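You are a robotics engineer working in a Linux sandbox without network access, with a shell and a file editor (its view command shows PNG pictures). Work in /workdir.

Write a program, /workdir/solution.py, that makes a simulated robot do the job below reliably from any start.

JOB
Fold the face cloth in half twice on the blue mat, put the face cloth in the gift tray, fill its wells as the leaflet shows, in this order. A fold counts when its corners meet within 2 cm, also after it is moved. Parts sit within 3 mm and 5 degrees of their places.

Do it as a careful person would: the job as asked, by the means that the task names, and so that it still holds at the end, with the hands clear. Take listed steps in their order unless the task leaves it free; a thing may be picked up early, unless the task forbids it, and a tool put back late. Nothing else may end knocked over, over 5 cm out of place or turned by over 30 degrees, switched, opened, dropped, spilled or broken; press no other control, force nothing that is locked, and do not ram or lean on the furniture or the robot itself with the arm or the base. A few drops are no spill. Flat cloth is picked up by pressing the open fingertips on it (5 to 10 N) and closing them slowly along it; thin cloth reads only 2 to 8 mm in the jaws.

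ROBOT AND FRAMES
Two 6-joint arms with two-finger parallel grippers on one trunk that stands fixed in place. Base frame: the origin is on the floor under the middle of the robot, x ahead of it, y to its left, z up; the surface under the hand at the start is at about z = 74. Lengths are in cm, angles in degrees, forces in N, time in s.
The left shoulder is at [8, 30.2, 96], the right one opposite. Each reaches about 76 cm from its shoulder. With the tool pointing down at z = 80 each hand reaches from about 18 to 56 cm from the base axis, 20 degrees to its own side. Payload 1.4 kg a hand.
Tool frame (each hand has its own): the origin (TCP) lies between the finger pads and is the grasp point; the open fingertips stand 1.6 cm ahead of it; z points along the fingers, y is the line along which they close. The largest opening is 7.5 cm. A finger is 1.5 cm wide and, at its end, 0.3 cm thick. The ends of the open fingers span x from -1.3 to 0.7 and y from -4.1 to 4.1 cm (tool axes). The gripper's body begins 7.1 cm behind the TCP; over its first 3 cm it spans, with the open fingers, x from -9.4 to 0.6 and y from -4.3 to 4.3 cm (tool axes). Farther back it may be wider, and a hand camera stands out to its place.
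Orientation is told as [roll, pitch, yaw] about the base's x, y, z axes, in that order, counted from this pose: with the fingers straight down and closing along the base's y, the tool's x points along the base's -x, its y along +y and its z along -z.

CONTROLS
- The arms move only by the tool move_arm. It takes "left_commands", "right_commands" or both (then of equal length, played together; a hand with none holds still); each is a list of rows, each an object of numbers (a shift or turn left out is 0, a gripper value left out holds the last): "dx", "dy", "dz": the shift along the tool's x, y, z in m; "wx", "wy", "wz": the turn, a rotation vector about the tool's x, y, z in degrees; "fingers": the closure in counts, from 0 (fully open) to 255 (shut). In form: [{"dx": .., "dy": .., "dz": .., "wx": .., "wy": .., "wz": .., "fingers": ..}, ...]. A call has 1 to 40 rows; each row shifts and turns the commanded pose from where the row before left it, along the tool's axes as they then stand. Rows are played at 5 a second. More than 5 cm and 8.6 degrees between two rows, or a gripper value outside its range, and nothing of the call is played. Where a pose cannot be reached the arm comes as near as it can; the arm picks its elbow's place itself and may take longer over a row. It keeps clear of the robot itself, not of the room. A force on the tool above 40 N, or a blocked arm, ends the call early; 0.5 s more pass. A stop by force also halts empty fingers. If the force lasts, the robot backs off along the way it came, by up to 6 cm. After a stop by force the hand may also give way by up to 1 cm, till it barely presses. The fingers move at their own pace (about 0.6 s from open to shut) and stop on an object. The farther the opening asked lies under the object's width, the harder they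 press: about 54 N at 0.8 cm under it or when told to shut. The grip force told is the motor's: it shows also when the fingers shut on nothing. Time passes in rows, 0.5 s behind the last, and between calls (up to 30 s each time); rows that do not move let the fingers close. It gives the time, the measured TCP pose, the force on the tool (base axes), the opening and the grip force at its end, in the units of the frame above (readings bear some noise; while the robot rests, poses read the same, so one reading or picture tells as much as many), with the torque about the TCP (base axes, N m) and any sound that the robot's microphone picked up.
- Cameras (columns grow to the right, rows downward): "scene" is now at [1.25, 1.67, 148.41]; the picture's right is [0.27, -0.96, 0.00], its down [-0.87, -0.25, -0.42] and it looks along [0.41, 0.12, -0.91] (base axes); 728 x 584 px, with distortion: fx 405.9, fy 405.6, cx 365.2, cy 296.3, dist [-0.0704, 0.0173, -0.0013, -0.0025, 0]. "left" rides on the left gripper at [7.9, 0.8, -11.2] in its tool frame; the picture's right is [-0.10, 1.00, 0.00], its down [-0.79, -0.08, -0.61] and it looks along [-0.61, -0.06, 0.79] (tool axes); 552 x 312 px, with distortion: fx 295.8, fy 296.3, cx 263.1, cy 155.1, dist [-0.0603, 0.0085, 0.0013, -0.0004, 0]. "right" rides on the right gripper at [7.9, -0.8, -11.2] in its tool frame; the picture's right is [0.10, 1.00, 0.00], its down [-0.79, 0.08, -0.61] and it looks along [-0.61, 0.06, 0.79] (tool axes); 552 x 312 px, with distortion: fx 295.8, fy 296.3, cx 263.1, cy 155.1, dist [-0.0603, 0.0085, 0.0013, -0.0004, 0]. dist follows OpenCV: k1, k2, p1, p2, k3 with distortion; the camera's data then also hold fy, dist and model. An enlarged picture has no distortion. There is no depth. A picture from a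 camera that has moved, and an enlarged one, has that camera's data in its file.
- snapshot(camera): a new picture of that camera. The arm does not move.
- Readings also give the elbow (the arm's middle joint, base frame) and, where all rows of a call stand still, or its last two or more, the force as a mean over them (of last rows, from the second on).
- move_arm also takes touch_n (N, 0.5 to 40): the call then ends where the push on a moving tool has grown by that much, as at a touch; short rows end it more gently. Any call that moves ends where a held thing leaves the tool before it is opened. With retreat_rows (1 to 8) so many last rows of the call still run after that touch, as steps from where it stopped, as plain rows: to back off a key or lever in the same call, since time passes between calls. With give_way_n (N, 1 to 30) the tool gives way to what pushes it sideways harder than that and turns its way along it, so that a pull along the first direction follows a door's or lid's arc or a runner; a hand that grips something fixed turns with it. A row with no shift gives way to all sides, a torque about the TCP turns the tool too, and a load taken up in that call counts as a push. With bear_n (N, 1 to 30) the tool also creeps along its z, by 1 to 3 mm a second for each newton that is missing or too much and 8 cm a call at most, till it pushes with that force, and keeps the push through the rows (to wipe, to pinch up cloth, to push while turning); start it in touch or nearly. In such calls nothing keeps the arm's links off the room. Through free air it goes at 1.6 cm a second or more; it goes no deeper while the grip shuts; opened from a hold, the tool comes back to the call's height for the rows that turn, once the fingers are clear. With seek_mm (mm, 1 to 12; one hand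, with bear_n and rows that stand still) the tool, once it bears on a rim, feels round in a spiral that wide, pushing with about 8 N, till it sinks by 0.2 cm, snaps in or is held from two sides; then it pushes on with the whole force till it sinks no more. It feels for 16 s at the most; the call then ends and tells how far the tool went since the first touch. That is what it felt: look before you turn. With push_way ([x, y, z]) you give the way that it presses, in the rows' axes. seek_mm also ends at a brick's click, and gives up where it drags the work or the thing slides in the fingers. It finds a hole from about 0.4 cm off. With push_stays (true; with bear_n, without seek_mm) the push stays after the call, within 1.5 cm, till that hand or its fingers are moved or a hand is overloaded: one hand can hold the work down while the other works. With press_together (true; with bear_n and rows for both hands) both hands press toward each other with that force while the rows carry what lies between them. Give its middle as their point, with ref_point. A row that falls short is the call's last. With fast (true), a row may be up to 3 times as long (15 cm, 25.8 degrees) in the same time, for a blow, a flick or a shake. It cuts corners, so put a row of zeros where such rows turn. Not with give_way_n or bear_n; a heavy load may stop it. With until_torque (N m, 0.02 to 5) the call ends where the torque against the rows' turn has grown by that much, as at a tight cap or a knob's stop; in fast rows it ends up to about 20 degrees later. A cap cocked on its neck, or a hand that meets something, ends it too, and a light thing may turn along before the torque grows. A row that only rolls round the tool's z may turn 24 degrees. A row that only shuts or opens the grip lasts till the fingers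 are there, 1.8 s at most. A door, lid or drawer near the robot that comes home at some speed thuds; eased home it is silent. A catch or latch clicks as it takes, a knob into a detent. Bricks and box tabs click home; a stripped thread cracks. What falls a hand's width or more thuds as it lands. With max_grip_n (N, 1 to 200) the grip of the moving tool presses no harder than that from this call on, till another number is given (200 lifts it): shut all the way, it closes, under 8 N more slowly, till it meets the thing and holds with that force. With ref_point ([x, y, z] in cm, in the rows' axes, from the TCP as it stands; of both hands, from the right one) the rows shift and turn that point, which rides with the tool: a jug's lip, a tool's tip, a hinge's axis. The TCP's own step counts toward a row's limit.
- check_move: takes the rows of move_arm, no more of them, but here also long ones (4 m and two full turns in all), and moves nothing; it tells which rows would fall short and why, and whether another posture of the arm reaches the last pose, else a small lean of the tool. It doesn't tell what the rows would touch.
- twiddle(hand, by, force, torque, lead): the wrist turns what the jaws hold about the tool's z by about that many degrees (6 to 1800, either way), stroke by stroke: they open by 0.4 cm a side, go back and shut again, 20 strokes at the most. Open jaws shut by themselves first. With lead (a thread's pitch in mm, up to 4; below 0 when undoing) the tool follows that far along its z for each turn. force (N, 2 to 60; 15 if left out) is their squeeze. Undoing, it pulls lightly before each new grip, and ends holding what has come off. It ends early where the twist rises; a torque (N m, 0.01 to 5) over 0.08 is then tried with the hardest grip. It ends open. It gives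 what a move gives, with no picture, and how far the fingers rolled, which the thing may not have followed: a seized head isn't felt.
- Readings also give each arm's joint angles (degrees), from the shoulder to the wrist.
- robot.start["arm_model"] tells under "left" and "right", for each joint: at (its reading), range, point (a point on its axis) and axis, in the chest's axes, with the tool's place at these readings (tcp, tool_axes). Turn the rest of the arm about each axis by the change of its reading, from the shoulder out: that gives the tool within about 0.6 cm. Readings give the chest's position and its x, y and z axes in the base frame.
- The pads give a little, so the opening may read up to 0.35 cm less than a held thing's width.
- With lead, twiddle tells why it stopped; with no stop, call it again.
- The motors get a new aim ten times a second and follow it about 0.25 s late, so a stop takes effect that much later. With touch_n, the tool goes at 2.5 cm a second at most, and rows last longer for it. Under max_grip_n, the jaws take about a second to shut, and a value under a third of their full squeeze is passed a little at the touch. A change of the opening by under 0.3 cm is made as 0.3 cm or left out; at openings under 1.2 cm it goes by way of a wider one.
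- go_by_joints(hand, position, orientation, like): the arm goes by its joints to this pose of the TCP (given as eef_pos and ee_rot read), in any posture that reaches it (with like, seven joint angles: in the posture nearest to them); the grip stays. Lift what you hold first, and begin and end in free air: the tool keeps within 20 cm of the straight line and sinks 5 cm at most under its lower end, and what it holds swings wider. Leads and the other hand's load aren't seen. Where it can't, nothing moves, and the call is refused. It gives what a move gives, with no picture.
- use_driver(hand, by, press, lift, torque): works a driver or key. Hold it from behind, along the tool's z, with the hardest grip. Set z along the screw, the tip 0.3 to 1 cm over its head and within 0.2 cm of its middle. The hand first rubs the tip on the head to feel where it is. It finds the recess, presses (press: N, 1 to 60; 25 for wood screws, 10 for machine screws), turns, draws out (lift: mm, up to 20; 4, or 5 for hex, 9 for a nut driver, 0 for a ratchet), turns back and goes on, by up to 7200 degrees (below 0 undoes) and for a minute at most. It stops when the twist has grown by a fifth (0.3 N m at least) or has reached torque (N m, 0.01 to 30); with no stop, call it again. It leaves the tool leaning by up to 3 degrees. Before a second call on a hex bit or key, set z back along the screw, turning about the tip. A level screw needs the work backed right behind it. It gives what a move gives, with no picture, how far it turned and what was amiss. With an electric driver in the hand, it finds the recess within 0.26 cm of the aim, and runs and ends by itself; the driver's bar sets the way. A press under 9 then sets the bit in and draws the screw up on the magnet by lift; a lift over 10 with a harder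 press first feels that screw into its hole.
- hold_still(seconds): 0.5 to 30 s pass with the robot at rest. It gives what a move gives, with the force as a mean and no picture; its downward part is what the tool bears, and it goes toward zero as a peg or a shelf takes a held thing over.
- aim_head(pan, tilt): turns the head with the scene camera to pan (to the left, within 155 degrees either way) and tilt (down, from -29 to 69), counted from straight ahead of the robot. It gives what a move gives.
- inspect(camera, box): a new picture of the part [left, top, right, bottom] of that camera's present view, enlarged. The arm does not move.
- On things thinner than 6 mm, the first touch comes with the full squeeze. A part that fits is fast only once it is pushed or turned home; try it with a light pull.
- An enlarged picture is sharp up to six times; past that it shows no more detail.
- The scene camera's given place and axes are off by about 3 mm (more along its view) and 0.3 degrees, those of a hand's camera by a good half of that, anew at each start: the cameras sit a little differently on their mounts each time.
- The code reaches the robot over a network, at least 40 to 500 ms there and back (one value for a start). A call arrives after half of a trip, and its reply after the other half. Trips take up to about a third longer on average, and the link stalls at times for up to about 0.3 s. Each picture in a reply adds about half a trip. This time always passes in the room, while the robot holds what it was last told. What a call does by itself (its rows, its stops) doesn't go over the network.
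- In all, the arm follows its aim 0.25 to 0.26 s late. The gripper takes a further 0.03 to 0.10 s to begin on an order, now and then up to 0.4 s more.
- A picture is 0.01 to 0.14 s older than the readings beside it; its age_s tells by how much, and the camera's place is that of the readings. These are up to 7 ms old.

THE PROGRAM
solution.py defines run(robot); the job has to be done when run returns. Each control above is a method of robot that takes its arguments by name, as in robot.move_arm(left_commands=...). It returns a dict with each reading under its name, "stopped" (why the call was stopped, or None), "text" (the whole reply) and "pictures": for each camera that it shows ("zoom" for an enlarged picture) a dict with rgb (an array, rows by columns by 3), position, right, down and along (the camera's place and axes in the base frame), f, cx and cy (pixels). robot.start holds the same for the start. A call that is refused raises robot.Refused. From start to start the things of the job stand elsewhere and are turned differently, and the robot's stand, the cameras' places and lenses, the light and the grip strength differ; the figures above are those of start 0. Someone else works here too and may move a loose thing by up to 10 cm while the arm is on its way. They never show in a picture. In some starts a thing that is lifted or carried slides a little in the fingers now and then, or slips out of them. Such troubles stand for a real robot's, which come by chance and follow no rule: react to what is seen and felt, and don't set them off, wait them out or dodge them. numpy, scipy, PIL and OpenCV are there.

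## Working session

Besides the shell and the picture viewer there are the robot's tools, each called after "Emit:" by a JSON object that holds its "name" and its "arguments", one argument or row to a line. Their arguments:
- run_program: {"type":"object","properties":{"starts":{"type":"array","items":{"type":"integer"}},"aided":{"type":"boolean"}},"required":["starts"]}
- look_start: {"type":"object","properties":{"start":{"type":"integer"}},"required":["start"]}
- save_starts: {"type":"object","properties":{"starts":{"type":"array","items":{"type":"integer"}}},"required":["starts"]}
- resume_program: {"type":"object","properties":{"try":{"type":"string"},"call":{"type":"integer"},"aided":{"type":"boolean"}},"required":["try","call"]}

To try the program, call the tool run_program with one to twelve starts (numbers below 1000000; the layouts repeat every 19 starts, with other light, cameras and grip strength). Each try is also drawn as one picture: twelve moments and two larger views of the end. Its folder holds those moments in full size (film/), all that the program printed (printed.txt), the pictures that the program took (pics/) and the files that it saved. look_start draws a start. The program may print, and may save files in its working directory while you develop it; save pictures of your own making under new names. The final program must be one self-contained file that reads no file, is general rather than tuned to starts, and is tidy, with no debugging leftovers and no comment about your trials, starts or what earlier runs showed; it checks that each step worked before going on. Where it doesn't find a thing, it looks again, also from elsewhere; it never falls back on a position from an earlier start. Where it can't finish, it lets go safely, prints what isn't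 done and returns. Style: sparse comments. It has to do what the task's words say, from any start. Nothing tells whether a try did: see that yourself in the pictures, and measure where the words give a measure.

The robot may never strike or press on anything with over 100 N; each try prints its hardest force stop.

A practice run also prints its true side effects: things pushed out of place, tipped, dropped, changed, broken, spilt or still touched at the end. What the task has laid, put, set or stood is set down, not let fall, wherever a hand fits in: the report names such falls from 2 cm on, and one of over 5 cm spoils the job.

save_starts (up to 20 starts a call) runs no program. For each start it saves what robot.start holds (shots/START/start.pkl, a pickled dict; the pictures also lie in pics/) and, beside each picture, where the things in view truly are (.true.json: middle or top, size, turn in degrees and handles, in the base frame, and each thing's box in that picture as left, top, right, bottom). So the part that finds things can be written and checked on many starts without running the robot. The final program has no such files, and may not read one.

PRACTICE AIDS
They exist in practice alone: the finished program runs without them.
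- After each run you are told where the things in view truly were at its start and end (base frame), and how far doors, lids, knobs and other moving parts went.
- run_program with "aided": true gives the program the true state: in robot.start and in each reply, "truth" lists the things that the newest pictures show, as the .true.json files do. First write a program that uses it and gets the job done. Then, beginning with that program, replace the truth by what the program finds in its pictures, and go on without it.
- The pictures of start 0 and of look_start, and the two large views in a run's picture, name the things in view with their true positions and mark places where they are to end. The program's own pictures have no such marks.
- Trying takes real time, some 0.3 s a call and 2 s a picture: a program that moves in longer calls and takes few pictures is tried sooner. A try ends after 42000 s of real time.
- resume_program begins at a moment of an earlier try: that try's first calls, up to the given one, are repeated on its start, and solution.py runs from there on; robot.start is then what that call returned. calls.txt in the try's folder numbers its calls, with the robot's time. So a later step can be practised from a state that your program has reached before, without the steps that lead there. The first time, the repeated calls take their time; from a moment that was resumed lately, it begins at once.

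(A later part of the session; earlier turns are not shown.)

```bash
cd /workdir; cat src/j_cloth.py
```

```text
class Hold:
    """A hand at a point of the cloth's edge, or at many. A stage is: run in from that point, height, tip, opening."""

    def __init__(self, hand, flip, lean, edge, inward, floor=MAT_Z):
        self.hand, self.flip, self.lean = hand, flip, lean
        self.edge, self.inward = at(edge, floor), inward

    def moved(self, edge, inward, floor=MAT_Z):
        return Hold(self.hand, self.flip, self.lean, edge, inward, floor)

    def pose(self, stage):
        R = tipped(self.inward + 90 * self.flip, self.lean, self.inward, stage[2])
        p = self.edge + way(self.inward) * stage[0] + UP * stage[1] - R @ FINGERTIP
        return p, np.broadcast_to(R, p.shape + (3,))

    def path(self, stages):
        return [self.pose(stage) for stage in stages]

    def ease(self, room, stages):
        ease = np.full(self.edge.shape[:-1] or 1, 1.8)
        for stage in stages:
            p, R = self.pose(stage)
            left = ease > 0
            if left.any():
                ease[left] = np.minimum(ease[left], room.ease(self.hand, p.reshape(-1, 3)[left], R.reshape(-1, 3, 3)[left], stage[3]))
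        return ease


class Pinch:
    """The inner finger stands on the cloth at this depth, and the outer one slides in from beside the edge."""

    def __init__(self, depth, tip, press, least):
        self.depth, self.tip, self.press, self.least = depth, tip, press, least
        self.opening = (depth + 0.9) / way(tip)[0]
        self.stages = [self.stage(self.opening), self.stage(0.4, 4)]

    def stage(self, opening, lift=0):
        half = way(self.tip) * opening / 2
        return self.depth - half[0], 0.1 + abs(half[1]) + lift, self.tip, opening


class Ridge:
    """Both fingers stand on the folded cloth at this depth from its corner, and draw up a ridge along its diagonal."""
    depth, opening, press = 4.8, 7.5, 9

    def stage(self, opening, lift=0):
        return self.depth, 1.1 + lift, 0, opening


class Folder:
    """Spreads the cloth, folds it twice and puts it in the tray."""
    CORNER, STACK = Pinch(3.2, 0, 7, 0.15), Ridge()
    # Pinches for the two-layered end, with the outer finger ever lower, and the openings that tell of both layers.
    ENDS = [(Pinch(4.3, tip, 9, 0.58), wanted) for tip, wanted in ((4, (0.55, 1.2)), (7, (0.55, 1.2)), (9, (0.55, 7.5)), (7, (0.0, 7.5)))]
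    INSET, STRIPE, END_FROM_EDGE, END_RUN = 2.0, 11.25, (4.3, 4.35), {1: -0.05, -1: -0.5}
    # The second fold draws the outer layer in, so the first lays the inner one a little aside and slack.
    ASIDE, SLACK, END_AIM = 1.3, 0.8, (-0.3, 0.83)
    HANG = [(2, 16.5, 25, 0.4)] + [(-4, 27.9, 25, 0.4)] * 4
    LAY = [(-3, 25.4, 25, 0.4), (3.5, 21.4, 25, 0.4), (15.5, 9.4, 25, 0.4)]
    BACK = [(12, 9.5, 25, 0.4), (7, 5.8, 25, 0.4), (2.8, 2.6, 25, 0.4)]
    DROP = [(2.4, 1.8, 25, 3.0), (-0.3, 5.2, 17, 3.0), (-1.3, 8.6, 0, 3.0)]
    END_UP = [(7, 4.3, 0, 0.8)]
    END_OVER = [(-13.5, 8.5, -10, 0.8), (-7.1, 6.5, -25, 0.8)]
    END_DOWN = [(-3.9, 4, -25, 0.8), (-4.25, 4, -25, 0.8)]
    END_DROP = [(-3.85, 3, -25, 4.3), (-2.5, 3.5, 0, 4.3), (0.6, 4.1, 20, 4.3), (3.6, 4.6, 20, 4.3), (3.9, 8.5, 10, 4.3)]
    STACK_UPS = [[(4.8, 3.1, 0, 1.5), (11.8, 10.1, 0.6 * tip, 1.5), (11.8, 18.2, tip, 1.5)] for tip in (0, -25, 25)]

    def __init__(self, worker):
        self.worker, self.room = worker, worker.room
        self.ahead, self.side, self.seen, self.weave = 0.0, 1, None, None
        self.done, self.begun, self.tried = 0, 0, []
        self.ways, self.ridge_ways = (list(product(worker.hands, flips, (0, 15, 30, -15))) for flips in ((1, -1), (0, 2)))

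    def mask(self, view, area, in_tray=False):
        w = self.worker
        hidden = cover(view, [w.board.box()] + [w.tray.box()] * (not in_tray) + [f.solid() for f in w.found.values()], 2)
        shown = cover(view, [at(area, MAT_Z)]) & cover(view, [at(w.mat_area, MAT_Z)]) & ~(hidden | w.robot_in(view))
        return cloth_mask(view, w.mat, shown, in_tray)

    def outline(self, round_about=None, levels=(CLOTH_TOP,), in_tray=False):
        """The cloth's outline, from an enlarged picture of that area or of where it is found."""
        w = self.worker
        if round_about is None:
            view = w.snap()
            self.seen = self.mask(view, rectangle(((w.back - w.mat_front) / 2, 55), ((w.back + w.mat_front) / 2, 15)))
            round_about = outline_of(view, self.seen)
            if not len(round_about):
                raise Mishap('the cloth is not to be seen')
        low, high = round_about[:, :2].min(0) - 3, round_about[:, :2].max(0) + 3
        low[0] = max(low[0], w.mat_front + 0.3)
        area = rectangle((high - low) / 2, (high + low) / 2)
        view = w.zoom(w.view, at(area, MAT_Z + 1))
        return outline_of(view, self.mask(view, area, in_tray), levels)

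    def quad(self, layers, length):
        """The corners of the folded cloth, if it lies square with about that length."""
        quad = quad_of(self.outline(levels=CLOTH_TOP + np.array([0, 0.8 * (layers - 1)])), self.ahead)
        if quad is None or abs(dist(quad, np.roll(quad, -1, 0)) - [CLOTH_SIDE / 2, length] * 2).max() > 2.6:
            raise Mishap('the folded cloth does not lie square')
        self.ahead = heading(quad[2] - quad[1]) - 90
        return quad

    def unmoved(self):
        """Whether what shows of the cloth's rim is where it was seen."""
        w, view = self.worker, self.worker.snap()
        cloth, mat = cloth_and_mat(view, w.mat)
        clear = w.robot_in(view) == 0
        inside = clear & ndi.binary_erosion(self.seen, iterations=3)
        return (mat > np.maximum(cloth, 0.4))[inside].sum() < 30 + 0.03 * inside.sum()

    def edge_seen(self, hand, ends, out, height):
        """How far out from these two points the hand's camera sees the cloth's edge, or None."""
        view = self.worker.snap(hand)
        shown = self.worker.fingers_in(view, hand) == 0
        cloth = warm_share(view, shown & (cover(view, [np.vstack([ends - 3.2 * out, ends + 4.2 * out])]) > 0))
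        return edge_offsets(view, cloth * shown, (1 - cloth) * shown, ends[:, :2], out, MAT_Z + height, 3.2)

    def sighted(self, hold):
        """The hold, moved onto the cloth's edge as the hand's own camera sees it."""
        out = -way(hold.inward)
        offsets = self.edge_seen(hold.hand, hold.edge + np.cross(UP, out) * [[-1.8], [1.8]], out, 0.5)
        if offsets is None:
            return hold
        if abs(offsets.mean()) > 2.2:
            raise Mishap('the edge of the cloth is not where it was')
        return hold.moved(hold.edge + out * offsets.mean(), hold.inward)

    def slide(self, hold, stages, openings, shift=0.0, **options):
        """Moves the hand in step with its fingers, which are quicker by a row."""
        poses = hold.path(stages[1:] + stages[-1:] * 2)
        self.worker.move({hold.hand: [(p + shift, R, opening) for (p, R), opening in zip(poses, np.r_[openings, openings[-1]])]}, **options)

    def pinch(self, hold, pinch):
        """Presses, shuts the fingers and lifts them a little; gives the thickness that they have caught."""
        w, hand = self.worker, hold.hand
        above, R = hold.pose(pinch.stage(pinch.opening))
        w.go(hand, above + UP * 1.3)
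        w.settle([hand])
        push = dict(bear_n=pinch.press, push_way=(R.T @ -UP).tolist())
        w.stay(hand, 7, may_stop=True, **dict(push, bear_n=3.0))
        w.stay(hand, 7, may_stop=True, **push)
        miss, openings = hand.p - above, np.linspace(pinch.opening, 0, 9)
        self.slide(hold, [pinch.stage(a) for a in openings], openings, miss, may_stop=True, max_grip_n=200, **push)
        if hand.opening > 1.4 or hand.grip < 5:
            w.jaws([hand], 0)
        caught = hand.opening
        w.go(hand, hand.p + UP * 1.5)
        return caught * (hand.opening > 0.15)

    def put_back(self, hold, pinch):
        openings, lift = np.linspace(0.8, pinch.opening, 6), 0.5 if hold.hand.opening > 0.15 else 4
        self.worker.move({hold.hand: hold.path([pinch.stage(0.8, lift)])})
        self.slide(hold, [pinch.stage(a, lift) for a in openings], openings, may_stop=True)
        self.worker.move({hold.hand: hold.path([pinch.stage(pinch.opening, 4)])}, step=2)

    def approach(self, holds, pinch):
        w = self.worker
        for hold in holds:
            w.jaws([hold.hand], pinch.opening)
            w.travel(hold.hand, *hold.pose(pinch.stage(pinch.opening, 4)))
        if not self.unmoved():
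            raise Mishap('the cloth was moved')
        if w.tray_moved():
            raise Mishap('the tray was moved')

    def grasp(self, holds, pinch, tries=1, wanted=(0.0, 7.5)):
        """Pinches the cloth, and puts it back if the fingers do not hold the wanted thickness."""
        self.approach(holds, pinch)
        for hold in holds:
            for _ in range(tries):
                hold = self.sighted(hold)
                if self.pinch(hold, pinch) > pinch.least and wanted[0] < hold.hand.opening < wanted[1]:
                    break
                self.put_back(hold, pinch)
            else:
                raise Mishap('the %s fingers did not catch the cloth well' % hold.hand.name)

    def carry(self, holds, stages, step=1.5):
        stop = self.worker.move({hold.hand: hold.path(stages) for hold in holds}, step=step, may_stop=True)
        if stop and any(dist(hold.hand.p, hold.pose(stages[-1])[0]) > 1.5 for hold in holds):
            raise Mishap(stop)
        if any(hold.hand.opening < 0.15 for hold in holds):
            raise Mishap('the cloth slipped from the fingers')

    def hanging(self, hands):
        """A solid round the cloth that hangs from these hands."""
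        spread = 5 if len(hands) > 1 else 8
        below = [hand.p + grid((-spread, spread), (-spread, spread), (0, MAT_Z - hand.p[2])) for hand in hands]
        return [np.vstack(below)]

    def let_go(self, holds, stages):
        w, hands = self.worker, [hold.hand for hold in holds]
        self.carry(holds, stages[:1])
        w.jaws(hands, stages[0][3])
        self.carry(holds, stages[1:], 2)
        w.park(*hands)

    def corner_hold(self, hand, flip, lean, corner, yaw, side):
        """A hand on the edge that leaves the corner with that heading; side is 1 at the edge's left end."""
        return Hold(hand, flip, lean, corner + way(yaw)[..., :2] * self.INSET, yaw - 90 * side)

    def corner_holds(self, ends):
        """For the right and the left hand, the ways to hold its end of an edge."""
        return [[self.corner_hold(hand, hand.side, lean, *end, hand.side) for lean in leans]
                for hand, end, leans in zip(self.worker.hands[::-1], ends, ((20, 30, 10, 38), (10, 20, 0, 30)))]

    def apart(self, *holds):
        """The gap between the two hands as they pinch."""
        one, other = (Room.BALLS[:, :3] @ R.T + p for p, R in (hold.pose(self.CORNER.stage(0.4)) for hold in holds))
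        return (dist(one[:, None], other) - Room.BALLS[:, 3:] - Room.BALLS[:, 3]).min()

    def plan_corners(self, pairs):
        """Holds for both hands on one of these pairs of corners, or None."""
        for right, left in pairs:
            ways = self.corner_holds([(right.p, right.ahead), (left.p, left.behind)])
            ways = [[(hold.ease(self.room, self.CORNER.stages)[0], i, hold) for i, hold in enumerate(some)] for some in ways]
            fit, holds = max(((min(one, other, self.apart(a, b) - 1.5, 1.0) - (i + j) / 50, [a, b])
                              for (one, i, a), (other, j, b) in product(*ways)), key=lambda option: option[0])
            if fit > 0.45:
                return holds

    def gaps(self, rims):
        return np.minimum(self.room.gap(rims, far=5.0), rims[..., 0].min(-1) - self.worker.mat_front + 1)

    def drags(self, outline, held, other, side):
        """Ways to drag one corner till its edge is taut: how well both hands then get at that edge, the hold, and where it ends."""
        goals = held.p + grid(np.arange(-20, 21, 2), np.arange(-20, 21, 2))
        goals = goals[dist(goals, other.p) > (25 if other.flaw < 2.2 else 32)]
        if held.flaw > 3.5 or not len(goals):
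            return
        trails = goals + unit(other.p - goals) * np.minimum(dist(goals, other.p), 26.5)[:, None]
        rim, yaws = outline[::8], heading(trails - goals)
        share = (dist(rim, other.p) / (dist(rim, other.p) + dist(rim, held.p)))[:, None]
        swept = rim + share * (goals - held.p)[:, None] + (1 - share) * (trails - other.p)[:, None]
        value = np.minimum(self.gaps(at(swept, MAT_Z)), 3.5) / 2 - dist(goals, held.p) / 15 - held.flaw / 5
        ways = self.corner_holds([(goals, yaws), (trails, yaws + 180)][::-side])
        value += np.min([np.max([hold.ease(self.room, self.CORNER.stages) for hold in some], 0) for some in ways], 0).clip(-3, 1.3)
        some, yaw = np.argsort(-value)[:25], held.behind if side > 0 else held.ahead
        for how in self.ways:
            hold, there = self.corner_hold(*how, held.p, yaw, side), self.corner_hold(*how, goals[some], yaws[some], side)
            ease = np.minimum(hold.ease(self.room, self.CORNER.stages), there.ease(self.room, self.DROP)).clip(max=1.0)
            total = value[some] + ease + 5 * (ease > 0.3) - abs(hold.lean) / 100 - abs(wrap(yaws[some] - yaw)) / 150
            best = total.argmax()
            if ease[best] > 0:
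                yield total[best], hold, hold.moved(there.edge[best], there.inward[best])

    def plan_drag(self, outline, pairs):
        """Where no two corners show on one edge, a corner's edge is drawn out of the heap."""
        edges = [(pair[k], pair[1 - k], 2 * k - 1) for pair in pairs[:1] for k in (0, 1)]
        edges = edges or [(corner, Corner(outline, round((corner.run - side * CLOTH_SIDE) / 0.2)), side)
                          for corner in corners_of(outline)[:3] for side in (1, -1)]
        drags = [drag for edge in edges for drag in self.drags(outline, *edge)]
        if not drags:
            raise Mishap('no corner of the cloth is in reach')
        return max(drags, key=lambda drag: drag[0])[1:]

    def free_corners(self):
        """Holds on two corners of one edge; the cloth is dragged by one corner until there are such."""
        for _ in range(4):
            outline = self.outline()
            pairs = corner_pairs(outline)
            holds = self.plan_corners(pairs)
            if holds:
                return holds
            hold, there = self.plan_drag(outline, pairs)
            self.grasp([hold], self.CORNER, 2)
            self.carry([there], self.BACK[-1:])
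            self.let_go([there], self.DROP)
        raise Mishap('two corners of the cloth could not be got at')

    def edge_hold(self, hand, lean, origin, ahead, slack=0.0):
        """A hand at its end of the edge that has its middle at origin; the more it leans, the lower its corner hangs."""
        place = origin + way(ahead + 90)[..., :2] * hand.side * ((CLOTH_SIDE - slack) / 2 - self.INSET)
        return Hold(hand, -hand.side, lean, place, ahead, MAT_Z + lean / 30)

    def tray_holds(self, hold):
        """The four ways to lay the cloth, held at its open corner, in the tray."""
        tray = self.worker.tray
        inward = tray.pose[2] + 45 + 90 * np.arange(4)
        return hold.moved(tray.world(Tray.COMPARTMENT) - way(inward) * 9.6, inward, MAT_Z + Tray.FLOOR)

    def plan_spread(self, holds):
        """Where to lay the cloth out so that all later steps are in reach: its near edge's middle, heading, leans, and the end to fold over."""
        w, room = self.worker, self.room
        x = grid(np.arange(max(27, w.mat_front + 4.5), 39, 1.5), np.arange(-2, 38, 0.75), np.arange(-18, 19, 6))
        rim = along(rectangle((8.5, CLOTH_SIDE / 2), (8.5, 0)), 1.5)[0]
        gaps = self.gaps(at(x[:, None, :2], MAT_Z) + at(rim, 0) @ turn(UP, x[:, 2]).swapaxes(1, 2))
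        x, gaps = (a[gaps > min(1.5, gaps.max() - 0.5)] for a in (x, gaps))
        leans, stages = (10, 20, 30), [self.HANG[-1], self.LAY[-1]] + self.DROP
        first = np.array([[self.edge_hold(hold.hand, lean, x[:, :2], x[:, 2]).ease(room, stages) - abs(lean - hold.lean) / 40
                           for lean in leans] for hold in holds])
        keep = np.argsort(-first.max(1).min(0) - np.minimum(gaps, 3.5) / 2)[:300]
        x, gaps, first, scores = x[keep], gaps[keep], first[..., keep], []
        for side in (1, -1):
            def end(side, run):
                return x[:, :2] + (way(x[:, 2]) * run + way(x[:, 2] + 90) * side * CLOTH_SIDE / 2)[:, :2], x[:, 2] - 90 * side
            second = [self.second_ease(Hold(*how, *end(side, 4.5)), end(-side, 4.5)[0]) for how in self.ways]
            third = [self.stack_ease(Hold(*how, end(-side, 0)[0], x[:, 2] + 45 * side)).max(0) for how in self.ridge_ways]
            ease = np.array([*first.max(1), np.max(second, 0), np.max(third, 0)])
            scores.append(ease.min(0) + 0.1 * ease.sum(0) + np.minimum(gaps, 3.5) / 2 - abs(x[:, 2]) / 60 - x[:, 0] / 60 + 0.15 * side)
        other, best = np.unravel_index(np.argmax(scores), np.shape(scores))
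        return x[best, :2], x[best, 2], [leans[e[:, best].argmax()] for e in first], 1 - 2 * other

    def fold_once(self):
        """Hangs the cloth by two corners, lays over half of it down, and brings those corners back onto the other two."""
        w, holds = self.worker, self.free_corners()
        origin, ahead, leans, self.side = self.plan_spread(holds)
        hands = [hold.hand for hold in holds]

        def edge(slack=0.0):
            return [self.edge_hold(hand, lean, origin, ahead, slack) for hand, lean in zip(hands, leans)]
        self.grasp(holds, self.CORNER, 3)
        self.carry(holds, [self.CORNER.stage(0.4, 6.5)], 2.5)
        w.settle(hands, 0.3, 1)
        self.carry(edge(), self.HANG, 2.5)
        if w.tray_moved(self.hanging(hands)):
            origin, ahead, leans, self.side = self.plan_spread(holds)
            self.carry(edge(), self.HANG[1:], 2.5)
        for again in range(3):
            if again:
                self.carry(edge(), self.LAY[1::-1] + self.HANG[1:], 2.5)
            self.carry(edge(), self.LAY)
            corners = self.laid_corners(origin, ahead)
            if corners is not None:
                break
        else:
            raise Mishap('the cloth did not lie out flat')
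        self.ahead, shifts = heading(corners[1] - corners[0]) - 90, np.zeros(2)
        self.weave = Weave(w.look, corners[::self.side][1], self.inwards(-self.side))
        for enough in (0.5, 0.6, np.inf):
            origin = corners.mean(0) + (way(self.ahead) * shifts.mean() - way(self.ahead + 90) * self.side * self.ASIDE)[:2]
            ahead = self.ahead + np.degrees((shifts[0] - shifts[1]) / CLOTH_SIDE)
            self.carry(edge(self.SLACK), self.BACK)
            w.settle(hands, 0.2, 2)
            leads = self.corner_leads(corners)
            if leads is None or abs(leads).max() < enough:
                break
            self.carry(edge(self.SLACK), self.BACK[1::-1])
            shifts = (shifts - 0.8 * leads).clip(-1.3, 1.3)
        self.begun = 1
        self.let_go(edge(self.SLACK), self.DROP)

    def laid_corners(self, origin, ahead):
        """The right and the left corner that lie on the mat; None unless a straight edge runs between them."""
        outline = self.outline(origin + rectangle((5, 15), (2, 0)) @ turn(UP, ahead)[:2, :2].T)
        found = [corner for corner in corners_of(outline) if corner.flaw < 3]
        ends = [origin + way(ahead + 90 * side)[:2] * CLOTH_SIDE / 2 for side in (-1, 1)]
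        corners = np.array([min((corner.p for corner in found), key=lambda p: dist(p, end), default=origin) for end in ends])
        if dist(corners, ends).max() < 6 and abs(dist(*corners) - CLOTH_SIDE) < 1.3:
            run, off = ((outline - corners.mean(0)) @ turn(UP, heading(corners[1] - corners[0]))[:2, :2]).T
            if np.ptp(off[(abs(run) < 12.5) & (off > -4)]) < 0.85:
                return corners

    def corner_leads(self, corners):
        """How far the two held corners would come to lie ahead of these, told by the stripe on the top layer."""
        w, out = self.worker, way(self.ahead)
        view = w.zoom(w.view, [at(corners, MAT_Z) + out * run for run in (-3, 17)])
        shares = colour_shares(view, w.mat)
        return edge_offsets(view, shares['cream'] + shares['white'], shares['purple'], corners + out[:2] * self.STRIPE, out, MAT_Z + 2)

    def second_ease(self, hold, goal):
        ease = np.minimum(hold.ease(self.room, self.ENDS[0][0].stages), hold.moved(goal, hold.inward).ease(self.room, self.END_OVER + self.END_DROP))
        return ease.clip(max=1.3) - (hold.lean / 30) ** 2 - 0.3 * (hold.lean < 0)

    def choose(self, ways, edge, inward, score):
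        """The best hold at this point of an edge; one that has failed before counts for less."""
        how = max(ways, key=lambda how: score(Hold(*how, edge, inward)) - 0.15 * self.tried.count(how))
        self.tried.append(how)
        return Hold(*how, edge, inward)

    def onto_end(self, hold, corner):
        """The hold, moved onto the end that lies at this corner as the hand's own camera sees it."""
        out = way(hold.inward)
        offsets = self.edge_seen(hold.hand, at(corner, MAT_Z) + way(self.ahead) * [[0.5], [11]], out, 1.2)
        run = (at(corner, MAT_Z) - hold.edge) @ out + (-0.3 if offsets is None else offsets[0])
        bunched = 1.5 * max(0, hold.hand.opening - 0.72)
        return hold.moved(hold.edge + out * (run + self.END_RUN[self.side] + bunched), hold.inward)

    def inwards(self, side):
        """The cloth's axes from its right (1) or left (-1) near corner."""
        return np.array([way(self.ahead), way(self.ahead + 90 * side)])[:, :2]

    def lay_end(self, hold, corner):
        """Lowers the held end, and does so anew with a shift while the cloth's pattern shows that it would miss this corner."""
        w, axes, shift, stages = self.worker, self.inwards(self.side), np.zeros(2), self.END_DOWN
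        for enough, creep in ((0.17, 0.45), (0.22, 0), (0.3, 0), (np.inf, 0)):
            there = hold.moved(hold.edge[:2] + shift @ axes, hold.inward)
            self.carry([there], stages)
            w.settle([hold.hand], 0.15, 2)
            offset = self.weave.offset(w.look, corner, axes, MAT_Z + 2.8)
            if offset is None:
                break
            change = ((self.END_AIM - offset) * [0.4, 1] - shift * [0.45, 0]) @ [[1, 0.45], [0, 1]]
            if abs(change).max() < enough:
                break
            shift, stages = (shift + change - [0, creep]).clip(-1.5, 1.5), self.END_OVER[::-1] + self.END_OVER[1:] + self.END_DOWN
        return there

    def fold_twice(self, quad):
        """Brings one end over onto the other."""
        near, far = quad[[0, 3]][::-self.side], quad[[1, 2]][::-self.side]
        start, goal = near + unit(far - near) * np.c_[list(self.END_FROM_EDGE)]
        hold = self.choose(self.ways, start, self.ahead - 90 * self.side, lambda hold: self.second_ease(hold, goal)[0] + 0.1 * hold.flip * self.side)
        pinch, wanted = self.ENDS[min(len(self.tried), len(self.ENDS)) - 1]
        self.grasp([hold], pinch, wanted=wanted)
        self.carry([hold], self.END_UP)
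        over = hold.moved(goal, hold.inward)
        self.carry([over], self.END_OVER)
        self.let_go([self.lay_end(self.onto_end(over, near[1]), near[1])], self.END_DROP)

    def lift_eases(self, hold):
        """The ease of each way to lift the folded cloth at this hold, or to lay it down there."""
        low = hold.ease(self.room, [self.STACK.stage(7.5, 0.7)]).clip(max=1.2)
        return np.array([np.minimum(low, hold.ease(self.room, up[1:])) - 0.15 * (up[1][2] != 0) for up in self.STACK_UPS])

    def stack_up(self, hold):
        return self.STACK_UPS[self.lift_eases(hold).argmax()]

    def stack_ease(self, hold):
        here, there = self.lift_eases(hold).max(0), self.lift_eases(self.tray_holds(hold)).max(0)[:, None]
        return np.minimum(here, there) + 0.1 * (here + there - 2.4) - abs(hold.lean) / 60

    def smooth_out(self, hold):
        """Sets the ridge down and spreads it with the fingers, so that the layers go back as they came."""
        w, hand = self.worker, hold.hand
        w.go(hand, *hold.pose(self.STACK.stage(1.5, 2)))
        w.settle([hand], 0.2, 1)
        p, R = hold.pose(self.STACK.stage(1.5, 0.5))
        push = dict(bear_n=4.5, push_way=(R.T @ -UP).tolist(), may_stop=True)
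        w.go(hand, p, step=1.2)
        w.stay(hand, 5, **push)
        w.move({hand: [(hand.p, R, opening) for opening in np.linspace(hand.opening, 7.5, 8)]}, **push)
        w.go(hand, p + UP * 7, step=2)

    def to_tray(self, quad):
        """Lifts the folded cloth near its open corner and drags it down into the tray."""
        w = self.worker
        corner, inward = quad[[0, 3][::self.side][0]] + [0.2, 0.6] @ self.inwards(self.side), self.ahead + 45 * self.side

        def scores(hold):
            return self.stack_ease(hold)[:, 0] - abs(wrap(self.tray_holds(hold).inward - inward)) / 600
        hold = self.choose(self.ridge_ways, corner, inward, lambda hold: scores(hold).max())
        hand = hold.hand
        self.approach([hold], self.STACK)
        for least in np.array([1.315, 1.3, 1.27, 1.24]) - 0.06 * (len(self.tried) - 1):
            self.pinch(hold, self.STACK)
            if hand.opening > least:
                break
            self.smooth_out(hold)
        else:
            raise Mishap('the fingers did not catch all layers')
        self.carry([hold], self.stack_up(hold), 1.8)
        w.settle([hand], 0.3, 1)
        for _ in range(4):
            there, best = self.tray_holds(hold), scores(hold).argmax()
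            over = hold.moved(there.edge[best], there.inward[best], there.edge[best, 2])
            up = self.stack_up(over)
            above = over.pose(up[-1])
            w.move({hand: list(zip(*hand.kin.arc(hand.aim, above, 4))) + [above] * 3}, step=2.5)
            if not w.tray_moved(self.hanging([hand])):
                self.carry([over], up[1::-1])
                if not w.tray_moved(self.hanging([hand])):
                    break
                self.carry([over], up[1:])
        with suppress(Mishap):
            self.smooth_out(over)
        self.back_off()

    def check_in_tray(self):
        w = self.worker
        area = w.tray.world(at(rectangle((9.5, 9.5), Tray.COMPARTMENT[:2]), 0))
        outline = self.outline(area, CLOTH_TOP + Tray.FLOOR + np.array([0, 2.4]), True)
        if len(outline) < 150 or outside_by(area[:, :2], outline).max() > 1.5:
            raise Mishap('the cloth does not lie in the tray')
        w.cloth_packed = True

    def back_off(self):
        """Lays down what the hands hold of the cloth, and takes them away."""
        w = self.worker
        for hand in w.hands:
            hand.resync()
        holding = [hand for hand in w.hands if hand.width == 0 and hand.opening > 0.15]
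        if holding:
            drops = [max(0, hand.p[2] - MAT_Z - 7) for hand in holding]
            w.move({hand: [(hand.p + drop * (way(self.ahead) / 2 - UP), hand.R)] for hand, drop in zip(holding, drops)}, 1.5, may_stop=True)
        away = [hand for hand in w.hands if not w.parked(hand)]
        if away:
            w.jaws(away, 4.0, may_stop=True)
            w.move({hand: [(at(hand.p, max(hand.p[2], MAT_Z + 12)), hand.R)] for hand in away}, 2, may_stop=True)
        for hand in away:
            w.park(hand)

    def progress(self):
        """How many of the steps begun are seen to be done, and the corners of the cloth if it lies folded on the mat."""
        for _, done in product(range(2), range(max(1, self.begun - 1), self.begun + 1)):
            with suppress(Mishap):
                return done, self.quad(2 * done, CLOTH_SIDE / done) if done < 3 else self.check_in_tray()
        return 0, None

    def step(self):
        """Does the next step; a cloth that shows no good fold is spread anew."""
        self.worker.survey()
        done, quad = self.progress()
        self.done, self.tried = done, self.tried if done == self.done else []
        if done == 0:
            self.fold_once()
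        elif done < 3:
            self.begun = done + 1
            (self.fold_twice if done == 1 else self.to_tray)(quad)

    def fold_and_pack(self):
        persist(self.step, self.back_off, lambda: self.done == 3, 12)
```

```bash
cd /workdir; cat src/k_pack.py src/z_run.py; cat exp/e30.py | head -120
```

```text
PAD = np.array([-0.3, 0.0, 0.9])
YAWS = np.arange(0.0, 360.0, 15.0)


class Grip:
    """The fingers on a good that lies level with these axes; p and R are the good's pose in the tool's axes."""

    def __init__(self, good, axes, yaw, lean):
        self.good, self.yaw, self.lean = good, yaw, lean
        self.R = grip_axes(yaw, lean).T @ axes
        self.p = PAD - self.R[:, 2] * good.handle * (1 if turns_left(axes) < 2 else -1)
        self.width = good.extent(self.R[1])
        self.opening = min(self.width + 1.8, 7.5)
        self.cost = abs(lean - 10) / 100 + self.width / 20

    @property
    def points(self):
        return self.good.corners @ self.R.T + self.p

    def tool(self, p, R):
        """The tool's pose when the good has this one."""
        R = R @ self.R.T
        return p - R @ self.p, R

    def leans(self):
        """The leans at which the good can be set down, each with its axes there at no yaw."""
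        leans = [lean for lean in self.lean + np.array([0, -90, 90]) if abs(lean) < 65]
        return [(lean, self.good.levelled(grip_axes(0, lean) @ self.R)) for lean in leans]


def grips_on(good, axes):
    upright = abs(axes[2, 2]) > 0.9
    yaws = YAWS if good.round and upright else heading(axes[:, 0 if upright else 2]) + 90 * np.arange(4)
    leans = range(-45, 51, 5) if turns_left(axes) == 1 else range(-40, 41, 10)
    grips = [Grip(good, axes, yaw, lean) for yaw in yaws for lean in leans]
    return [grip for grip in grips if grip.width < 6.8 and (good.name != 'brush' or abs(grip.R[1, 2]) < 0.5 or not upright)]


class Planner:
    """Chooses a good's next move: into its well, or to a spot on the mat from which it gets nearer to that."""
    ENOUGH = 0.25

    def __init__(self, worker, good, failed=()):
        self.worker, self.room, self.good, self.failed, self.known = worker, worker.room, good, failed, {}
        spots = at(grid(np.arange(max(26, worker.mat_front + 6), 49, 3.0), np.arange(-12, 46, 3.0)), MAT_Z)
        gaps = self.room.gap(spots[:, None], but=[good.name], far=9.0)
        costs = dist(spots[:, :2], (34, 8)) / 40 - gaps / 6
        chosen = np.argsort(costs)[:36]
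        chosen = chosen[gaps[chosen] > min(5.5, gaps.max() - 0.5)]
        self.spots, self.costs = spots[chosen], (costs[chosen] - costs.min()) / 2

    def ease(self, hand, p, R, opening, back):
        return np.minimum(*(self.room.ease(hand, q, R, opening, [self.good.name]) for q in (p, p + back))).clip(max=1.0)

    def at_pick(self, hand, grips, found):
        p, R = map(np.array, zip(*(grip.tool(found.p, found.R) for grip in grips)))
        ease = np.zeros(len(grips))
        for opening in {grip.opening for grip in grips}:
            some = np.array([grip.opening == opening for grip in grips])
            ease[some] = self.ease(hand, p[some] + UP * 0.2, R[some], opening, -Packer.HOVER * R[some, :, 2])
        return ease - abs(R[:, 2, 1]) / 2

    def on_mat(self, hand, grip, lean, axes):
        """For each spot and yaw of the tool, how well the good is set down or picked up there."""
        height = self.good.extent(axes[2]) / 2 - (grip_axes(0, lean) @ grip.p)[2]
        key = hand, lean, round(height, 1)
            p, R = np.repeat(self.spots + UP * height, len(YAWS), 0), np.tile(grip_axes(YAWS, lean), (len(self.spots), 1, 1))
            self.known[key] = self.ease(hand, p + UP * 0.2, R, 7.0, -Packer.HOVER * R[..., 2]).reshape(-1, len(YAWS))

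    def at_well(self, hand, grip):
        """How well the good goes into its well in this grip, and its best axes there."""
        seat, axes = seated(self.good, self.worker.tray), grip.leans()[0][1]
        yaws = YAWS if self.good.round else heading(seat.R[:, 0]) - heading(axes[:, 0]) + np.array([0, 180])
        key = hand, grip.lean, grip.width, self.good.round or round(yaws[0]) % 360
            p, R = grip.tool(seat.p, turn(UP, yaws) @ axes)
            ease = np.minimum(self.ease(hand, p + UP * 0.7, R, grip.width + 0.8, 3.5 * UP) + 0.3, hand.margin(p, R) / 8)
            self.known[key] = ease.clip(max=1.0) + np.minimum(hand.margin(p, R), 40) / 400 - 0.1 - (grip.lean < -20)
        return self.known[key].max(), turn(UP, yaws[self.known[key].argmax()]) @ axes

    def onward(self, axes):
        """For each spot and each turn of the good there, how well its next step forward can be done."""
        key = tuple((axes[:, 2] if self.good.round else axes.ravel()).round().astype(int))
            best = np.full((len(self.spots), len(YAWS)), -1.0)
            for hand, grip in product(self.worker.hands, grips_on(self.good, axes)):
                goals = [self.on_mat(hand, grip, *down).max() for down in grip.leans() if turns_left(down[1]) < turns_left(axes)]
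                goal = self.at_well(hand, grip)[0] if turns_left(axes) == 0 else max(goals, default=0)
                if goal > 0:
                    here = np.roll(self.on_mat(hand, grip, grip.lean, axes), -round(grip.yaw / 15), 1)
                    best = np.maximum(best, np.minimum(here, goal) - grip.cost / 2)
            self.known[key] = best

    def moves(self, hand, grip, pick, direct):
        """Where the good can go in this grip: value, fit, hand, grip, place and axes; no place means its well."""
        turns = turns_left(grip.leans()[0][1])
        if direct and turns == 0:
            ease, axes = self.at_well(hand, grip)
            fit = min(pick, ease)
            yield fit + 0.1 * (pick + ease) + 3 * (fit > 2 * self.ENOUGH) - grip.cost, fit, hand, grip, None, axes
        for lean, axes in grip.leans():
            if turns_left(axes) <= turns:
                fit = np.minimum(pick, self.on_mat(hand, grip, lean, axes))
                value = fit + np.minimum(self.onward(axes), 0.8) - self.costs[:, None] - abs(wrap(YAWS - grip.yaw)) / 900 - grip.cost - 1
                value += (fit > self.ENOUGH) * (turns - turns_left(axes)) * 1.5
                i, j = np.unravel_index(value.argmax(), value.shape)
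                yield value[i, j], fit[i, j], hand, grip, self.spots[i] + UP * self.good.extent(axes[2]) / 2, turn(UP, YAWS[j]) @ axes

    def choose(self, moves):
        def worth(move):
            value, _, hand, grip = move[:4]
            return value - 0.5 * sum(hand is h and grip.width == g.width and abs(grip.lean - g.lean) <= 10 for h, g in self.failed)
        moves = [move for move in moves if move[1] > 0.05]
        if not moves:
            raise Mishap('the %s is out of reach' % self.good.name)
        self.best = max(moves, key=worth)
        return self.best[2:]

    def plan(self, found):
        level = self.good.levelled(found.R)
        grips, flat = grips_on(self.good, level), tilt_of(found.R @ level.T) < 6
        return self.choose(move for hand in self.worker.hands for grip, pick in zip(grips, self.at_pick(hand, grips, found))
                           if pick > 0 for move in self.moves(hand, grip, pick, flat))


class Packer:
    """Takes the goods to their wells."""
    HOVER = 6.0
    ASIDE = {'left': (15, 30, 88.5), 'right': (-25, 30, 88.5)}
    DEPTH = Tray.FOAM - Tray.FLOOR
    # Where a good is tried, in mm ahead and aside; the hand's camera is least sure along its view.
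    FEELERS = ((1, 0), (-1.5, 0), (3.5, 0), (1, 2), (1, -2), (-1.5, 2), (-1.5, -2), (3.5, 2), (3.5, -2), (-4, 0), (6, 0), (0, 0), (2, 0))

    def __init__(self, worker):
        self.worker, self.room = worker, worker.room
        self.failed, self.tumbled, self.turned_back = [], set(), []

    def fit_from(self, hand, view, found, spread, blurs):
        """The good's pose in a picture of the hand's camera; the spread is told up, across and along the view."""
        w, ray = self.worker, unit(found.p - view.pos)
        sight, across = Sight(view, w.mat, found.p, w.fingers_in(view, hand), faint=0.1), unit(np.cross(ray, hand.R[:, 0]))
        return free_fit(sight, found, np.c_[np.cross(across, ray), across, ray], np.array(spread), blurs + FINE)

    def pick(self, hand, grip, found):
        w = self.worker
        p, R = grip.tool(found.p, found.R)
        w.jaws([hand], grip.opening)
        w.travel(hand, p - R[:, 2] * self.HOVER, R)
        seen = found
        for back, spread, blurs, enough in ((3.5, 0.65, COARSE, 0.48), (1.8, 0.25, (), 0.38)):
            view, before = w.snap(hand), seen
            seen = self.fit_from(hand, view, before, [spread] * 3 + [1.5] * 3, blurs)
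            if blurs and seen.score < 0.7:
                starts = [Found(found.good, before.p + 2.2 * way(yaw), before.R) for yaw in range(0, 360, 60)]
                fits = [self.fit_from(hand, view, start, [spread] * 3 + [1.5] * 3, blurs) for start in starts]
                seen = max([seen] + [fit for fit in fits if fit.score > 0.8], key=lambda fit: fit.score)
            self.note('pick', hand, view, seen, before)
            if seen.score < enough or dist(seen.p, before.p) > spread * (7 if seen.score > 0.8 else 4.5):
                raise Mishap('the %s is not where it was' % found.good.name)
            p = grip.tool(seen.p, found.R)[0]
            w.go(hand, p - R[:, 2] * back, R, step=2)
            w.settle([hand], 0.15, 1)
        w.go(hand, p, step=1)
        w.settle([hand], 0.15, 2)
        w.jaws([hand], 0, max_grip_n=30 if found.good.round else 48)
        if abs(hand.opening + 0.1 - grip.width) > 0.5:
            raise Mishap('the fingers did not close on the %s' % found.good.name)
        grip.p = grip.p + hand.R.T @ (p - hand.p) * [1, 0, 1]
        hand.load = grip
        w.lose(found.good, p)

    def note(self, *a):
        pass

    def feel(self, hand, view):
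        """Finds how the good sits in the fingers; it may have slid down in them."""
        grip = hand.load
        starts = [Found(grip.good, hand.p + hand.R @ grip.p - UP * slide, hand.R @ grip.R) for slide in (0, 0.9, 1.8)]
        fits = [self.fit_from(hand, view, start, (0.2, 0.08, 0.15, 0.2, 0.4, 0.3), ()) for start in starts]
        seen = max(fits, key=lambda fit: fit.score + 0.12 * (fit is fits[0]))
        self.note('feel', hand, view, seen, starts[0])
        grip.p, grip.R = hand.R.T @ (seen.p - hand.p), hand.R.T @ seen.R
        return seen

    def bear(self, hand, force, rows, **options):
        self.worker.stay(hand, rows, bear_n=force, push_way=(hand.R.T @ -UP).tolist(), **options)

    def release(self, hand, spare):
        w, width = self.worker, hand.load.width
        w.jaws([hand], min(width + spare, 7.5))
        hand.load = None
        hand.resync()
        w.go(hand, hand.p - unit(hand.R[:, 2] - UP) * self.HOVER, step=2)

    def set_down(self, hand, p, R):
        w, grip = self.worker, hand.load
        w.travel(hand, *grip.tool(p + UP * 1.5, R))
        self.feel(hand, w.snap(hand))
        w.go(hand, *grip.tool(p + UP * 0.4, R), step=1)
        w.settle([hand], 0.2, 1)
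        self.bear(hand, 4, 6)
        found = Found(grip.good, at(hand.p + hand.R @ grip.p, p[2]), R)
        self.release(hand, 1.8)
        w.place(found)

    def sight_well(self, hand, R):
        """Brings the good over its well; gives the tool's pose with the good seated, as the hand's camera sees both."""
        w, grip = self.worker, hand.load
        seat, drift = seated(grip.good, w.tray).p, np.zeros(6)
        w.travel(hand, *grip.tool(seat + UP * (self.DEPTH + 2.8), R))
        for prior, height in (((0.6, 0.4), 1.4), ((0.25, 0.15), 0.6)):
            view = w.snap(hand)
            held = self.feel(hand, view)
            hidden = cover(view.shifted(drift), w.others(grip.good) + w.cloth_solid(w.tray), 4)
            hidden |= w.fingers_in(view, hand) | cover(view, [held.solid()], 2)
            placed = place_camera(view.shifted(drift), w.tray, hidden, prior)
            if placed is None:
                raise Mishap('the tray is not where it was')
            drift = drift + placed[0]
            back = from_rotvec(-drift[:3])
            goal = Found(grip.good, view.pos + back @ (seat - view.pos - drift[3:]), back @ R)
            self.note('well', hand, view, goal, held)
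            p, axes = grip.tool(goal.p, goal.R)
            self.lower(hand, p + UP * (self.DEPTH + height), axes)
        return p, axes

    def lower(self, hand, p, R):
        """The joints' friction acts alike only on the way down, so each correction comes from above."""
        hand.resync()
        self.worker.move({hand: [(p + UP * 0.7, R), (p, R)]}, step=0.5)
        if dist(hand.p, p) > 1.5:
            raise Mishap('the well is out of reach')

    def try_well(self, hand, p, R, rim):
        """Lets the good down at this pose of the tool; gives how far above that it comes to rest."""
        for _ in range(4):
            if dist(hand.p[:2], p[:2]) < 0.08 and hand.p[2] > p[2] + rim + 0.2:
                break
            self.lower(hand, p + UP * (rim + 0.6), R)
        self.bear(hand, 5, 8)
        return hand.p[2] - p[2]

    def insert(self, hand, R):
        """Feels round the well till the good sinks in; the fingertips may then stand on the foam."""
        p, R = self.sight_well(hand, R)
        shortfall = MAT_Z + Tray.FOAM - (finger_points(hand.opening) @ R.T + p)[:, 2].min()
        if shortfall > 0.5:
            raise Mishap('the %s is held too low' % hand.load.good.name)
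        sunk, heights = 0.45 + np.clip(shortfall + 0.1, 0, 0.3), [self.DEPTH]
        for shift in at(self.FEELERS, 0) / 10 @ turn(UP, heading(-R[:, 0])).T:
            rim = np.median(heights)
            heights.append(self.try_well(hand, p + shift, R, rim))
            if heights[-1] < max(sunk, rim - 0.85):
                return self.release(hand, 0.8)
        raise Mishap('the %s did not go into its well' % hand.load.good.name)

    def check_seated(self, good):
        """Looks whether the good stands in its well; if not, it counts as loose again."""
        w, seat = self.worker, seated(good, self.worker.tray)
        nearer = [solid for solid in w.others(good) if dist(solid.mean(0), w.view.pos) < dist(seat.p, w.view.pos)]
        sight = w.sight(w.zoom(w.view, seat.solid(), 12), seat.p, nearer + w.cloth_solid(w.tray), MAT_Z + Tray.FOAM)
        inside, over = (free_fit(sight, one, seat.R, np.array([0.1, 0.1, 0.03, 0.5, 0.5, 1.5]), FINE) for one in (seat, seat.flipped()))
        amiss = free_fit(sight, seat, seat.R, np.array([0.5, 0.5, 0.5, 8, 8, 8]), COARSE + FINE)
        self.note('seat', None, sight.view, inside, amiss)
        self.note('seat', None, sight.view, over, amiss)
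        w.packed = [other for other in w.packed if other is not good]
        upside_down = over.score > inside.score - 0.05 and dist(over.p, seat.p) < min(0.3, dist(inside.p, seat.p) - 0.12)
        upside_down = upside_down and good in self.tumbled or sight.reads_upside_down(inside)
        upside_down = upside_down and self.turned_back.count(good) < 2
        self.turned_back += [good] * int(upside_down)
        if upside_down or inside.score < max(0.95, amiss.score - 0.27) or dist(inside.p, seat.p) > 0.42:
            w.lose(good, seat.p)
            if upside_down or amiss.score > 0.9:
                w.place(over if upside_down else amiss)
            raise Mishap('the %s does not sit in its well' % good.name)
        w.packed.append(good)
        w.place(seat)

    def onward(self, hand, direct):
        planner = Planner(self.worker, hand.load.good)
        return planner.choose(planner.moves(hand, hand.load, 1.0, direct))[2:]

    def deliver(self, hand, p, R):
        w, grip = self.worker, hand.load
        if p is not None:
            self.set_down(hand, p, R)
            return w.park(hand)
        self.failed.append((hand, grip))
        self.insert(hand, R)
        w.park(hand)
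        w.find_tray()
        self.check_seated(grip.good)

    def step(self, good):
        """Makes the good's next move. One that did not go in is set down for a new grip, unless the tray was moved."""
        w = self.worker
        for hand in w.hands:
            if hand.load:
                return self.deliver(hand, *self.onward(hand, w.tray_moved()))
        w.survey()
        found = w.locate(good)
        if turns_left(found.R):
            self.tumbled.add(good)
        if dist(found.p, seated(good, w.tray).p) < 0.4 and tilt_of(found.R) < 8:
            return w.packed.append(good)
        try:
            hand, grip, p, R = Planner(w, good, self.failed).plan(found)
            self.failed.append((hand, grip))
            self.pick(hand, grip, found)
            self.failed.pop()
        except Mishap:
            w.doubt(found)
            raise
        self.deliver(hand, p, R)

    def back_off(self):
        """Gets the hands out of the way after a mishap; a good that is still held goes aside, out of the tray's sight line."""
        w = self.worker
        for hand in w.hands:
            hand.resync()
            if hand.load and hand.opening > hand.load.width - 0.6:
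                w.go(hand, hand.p + UP * 3)
                w.travel(hand, *hand.kin.pose(np.r_[self.ASIDE[hand.name], hand.kin.polar(hand.p, hand.R)[3:]]))
            elif not w.parked(hand):
                if hand.load:
                    self.tumbled.add(hand.load.good)
                    w.lose(hand.load.good, hand.p)
                hand.load = None
                w.jaws([hand], min(7.5, hand.opening + 1.5), may_stop=True)
                w.go(hand, hand.p - unit(hand.R[:, 2] - UP) * self.HOVER, step=2, may_stop=True)
                w.park(hand)

    def pack(self, good):
        self.failed = []
        persist(lambda: self.step(good), self.back_off, lambda: good in self.worker.packed, 14)

    def fill_wells(self):
        """Packs the goods in order, and looks at them all once more at the end."""
        w = self.worker
        for _ in range(3):
            for good in w.goods:
                if good not in w.packed:
                    self.pack(good)
            for good in w.goods[:-1]:
                with suppress(Mishap):
                    self.check_seated(good)
            if len(w.packed) == len(w.goods):
                return
        raise Mishap('the goods do not stay in their wells')

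    def put_away(self):
        """Sets a good that is still held down on the mat."""
        for hand in self.worker.hands:
            if hand.load:
                self.set_down(hand, *self.onward(hand, False))


def run(robot):
    worker = Worker(robot)
    folder, packer = Folder(worker), Packer(worker)
    try:
        worker.get_ready()
        folder.fold_and_pack()
        packer.fill_wells()
        print('The cloth is folded and in the tray, and the wells are filled.')
    except (Mishap, robot.Refused) as mishap:
        left = ['first fold', 'second fold'][folder.done:] + ['cloth into the tray'] * (not worker.cloth_packed)
        left += ['%s into its well' % good.name for good in worker.goods if good not in worker.packed]
        print('Stopped, as %s. Not done: %s.' % (mishap, ', '.join(left)))
        for tidy in (packer.put_away, packer.back_off):
            with suppress(Mishap, robot.Refused):
                tidy()


_whole = _run


def true_corners():
    return np.array(STATE['truth']['face cloth']['own_corners'], float)


def cycle(f, how, corner, inward, depth, spin, lay, grip, b):
    w, hold = f.worker, Hold(*how, corner, inward)
    hand = hold.hand
    ridge = Ridge()
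    ridge.depth = depth
    f.STACK = ridge
    top = 18.2 + 4.8 - depth
    f.STACK_UPS = [[(depth, 3.1, 0, 1.5), (depth + 7, 10.1, 0.6 * tip, 1.5), (depth + 7, top, tip, 1.5)] for tip in (0, -25, 25)]
    marks = []

    def mark(name):
        c = true_corners()
        d = c[b] - np.delete(c, b, 0).mean(0)
        marks.append('%s %.1f %.1f %.1f o%.2f' % (name, *(d @ turn(UP, inward)), hand.opening))
    mark('pre')
    w.jaws([hand], 7.5)
    if w.parked(hand):
        w.travel(hand, *hold.pose(ridge.stage(7.5, 4)))
    else:
        w.go(hand, *hold.pose(ridge.stage(7.5, 4)))
    f.pinch(hold, ridge)
    mark('pinch')
    if hand.opening < 0.5:
        log('CYCLE', depth, 'missed', *marks)
        w.jaws([hand], 7.5)
        return
    if grip < 100:
        w.play({hand: [{'fingers': 255}]}, max_grip_n=grip, may_stop=True)
    up = f.stack_up(hold)
    f.carry([hold], up, 1.8)
    mark('hang')
    p, R = hand.aim
    sign = max((1, -1), key=lambda s: hand.margin(p, turn(UP, 70 * s) @ R))
    w.move({hand: [(p, turn(UP, 70 * sign) @ R)]}, spin=spin, may_stop=True)
    mark('turn')
    w.move({hand: [(p, R)]}, spin=spin, may_stop=True)
    mark('back')
    if lay:
        f.carry([hold], [up[1], (depth + 1.5, 6.1, 0, 1.5), (depth - 1.5, 5.1, 0, 1.5), (depth + 0.3, 1.9, 0, 1.5)])
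        mark('diag')
        push = dict(bear_n=4.5, push_way=(R.T @ -UP).tolist(), may_stop=True)
        p, R = hold.pose(ridge.stage(1.5, 0.5))
        push['push_way'] = (R.T @ -UP).tolist()
        w.settle([hand], 0.25, 1)
        w.stay(hand, 5, **push)
        w.move({hand: [(hand.p, R, opening) for opening in np.linspace(hand.opening, 7.5, 8)]}, **push)
        w.go(hand, p + UP * 7, step=2)
    else:
        f.carry([hold], up[1::-1])
        mark('diag')
        _smooth(f, hold)
    mark('end')
    c = true_corners()[:, :2]
    log('CYCLE', depth, spin, lay, grip, hand.name, 'tip', up[2][2], '|', ' | '.join(marks), '| max %.1f top %.1f' % (dist(c[:, None], c).max(), STATE['truth']['face cloth']['top_z']))


def _run(robot):
    if 'truth' not in robot.start:
        return _whole(robot)
    w = Worker(robot)
    f = Folder(w)
    k = ORDER.get(layout(robot), 0)
    w.get_ready()
    Folder.to_tray = lambda self, quad: setattr(self, 'last', quad)
    persist(f.step, f.back_off, lambda: f.done == 2, 8)
    corner, inward = f.last[[0, 3][::f.side][0]] + [0.2, 0.6] @ f.inwards(f.side), f.ahead + 45 * f.side
    hold = f.choose(f.ridge_ways, corner, inward, lambda hold: f.lift_eases(hold).max() - abs(hold.lean) / 60)
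    c0 = true_corners()
    b = c0[:, 2].argmin()
    for depth, spin, lay, grip in PLANS[k]:
        shift = np.median(true_corners() - c0, 0)[:2]
        try:
            cycle(f, (hold.hand, hold.flip, hold.lean), corner + shift, inward, depth, spin, lay, grip, b)
        except Mishap as e:
            log('CYCLE', depth, 'mishap', e)
            f.back_off()
    w.park()


ORDER = {6: 0, 7: 1, 8: 2, 9: 3, 11: 4, 17: 5}
PLANS = [[(3.0, 7.5, 0, 200), (3.0, 3, 1, 200), (4.8, 7.5, 1, 200), (4.8, 3, 0, 15)],
         [(3.0, 3, 1, 200), (3.0, 7.5, 0, 15), (4.8, 7.5, 1, 15), (4.8, 3, 0, 200)],
         [(4.8, 7.5, 1, 15), (4.8, 3, 1, 200), (3.9, 7.5, 0, 200), (3.0, 3, 0, 200)],
         [(4.8, 3, 1, 200), (4.8, 7.5, 0, 15), (3.0, 7.5, 0, 200), (3.9, 3, 1, 200)],
         [(3.9, 3, 0, 200), (4.8, 7.5, 1, 200), (4.8, 3, 1, 15), (3.0, 7.5, 1, 200)],
         [(4.8, 3, 1, 15), (3.9, 7.5, 1, 15), (4.8, 7.5, 1, 200), (3.0, 3, 0, 200)]]
```

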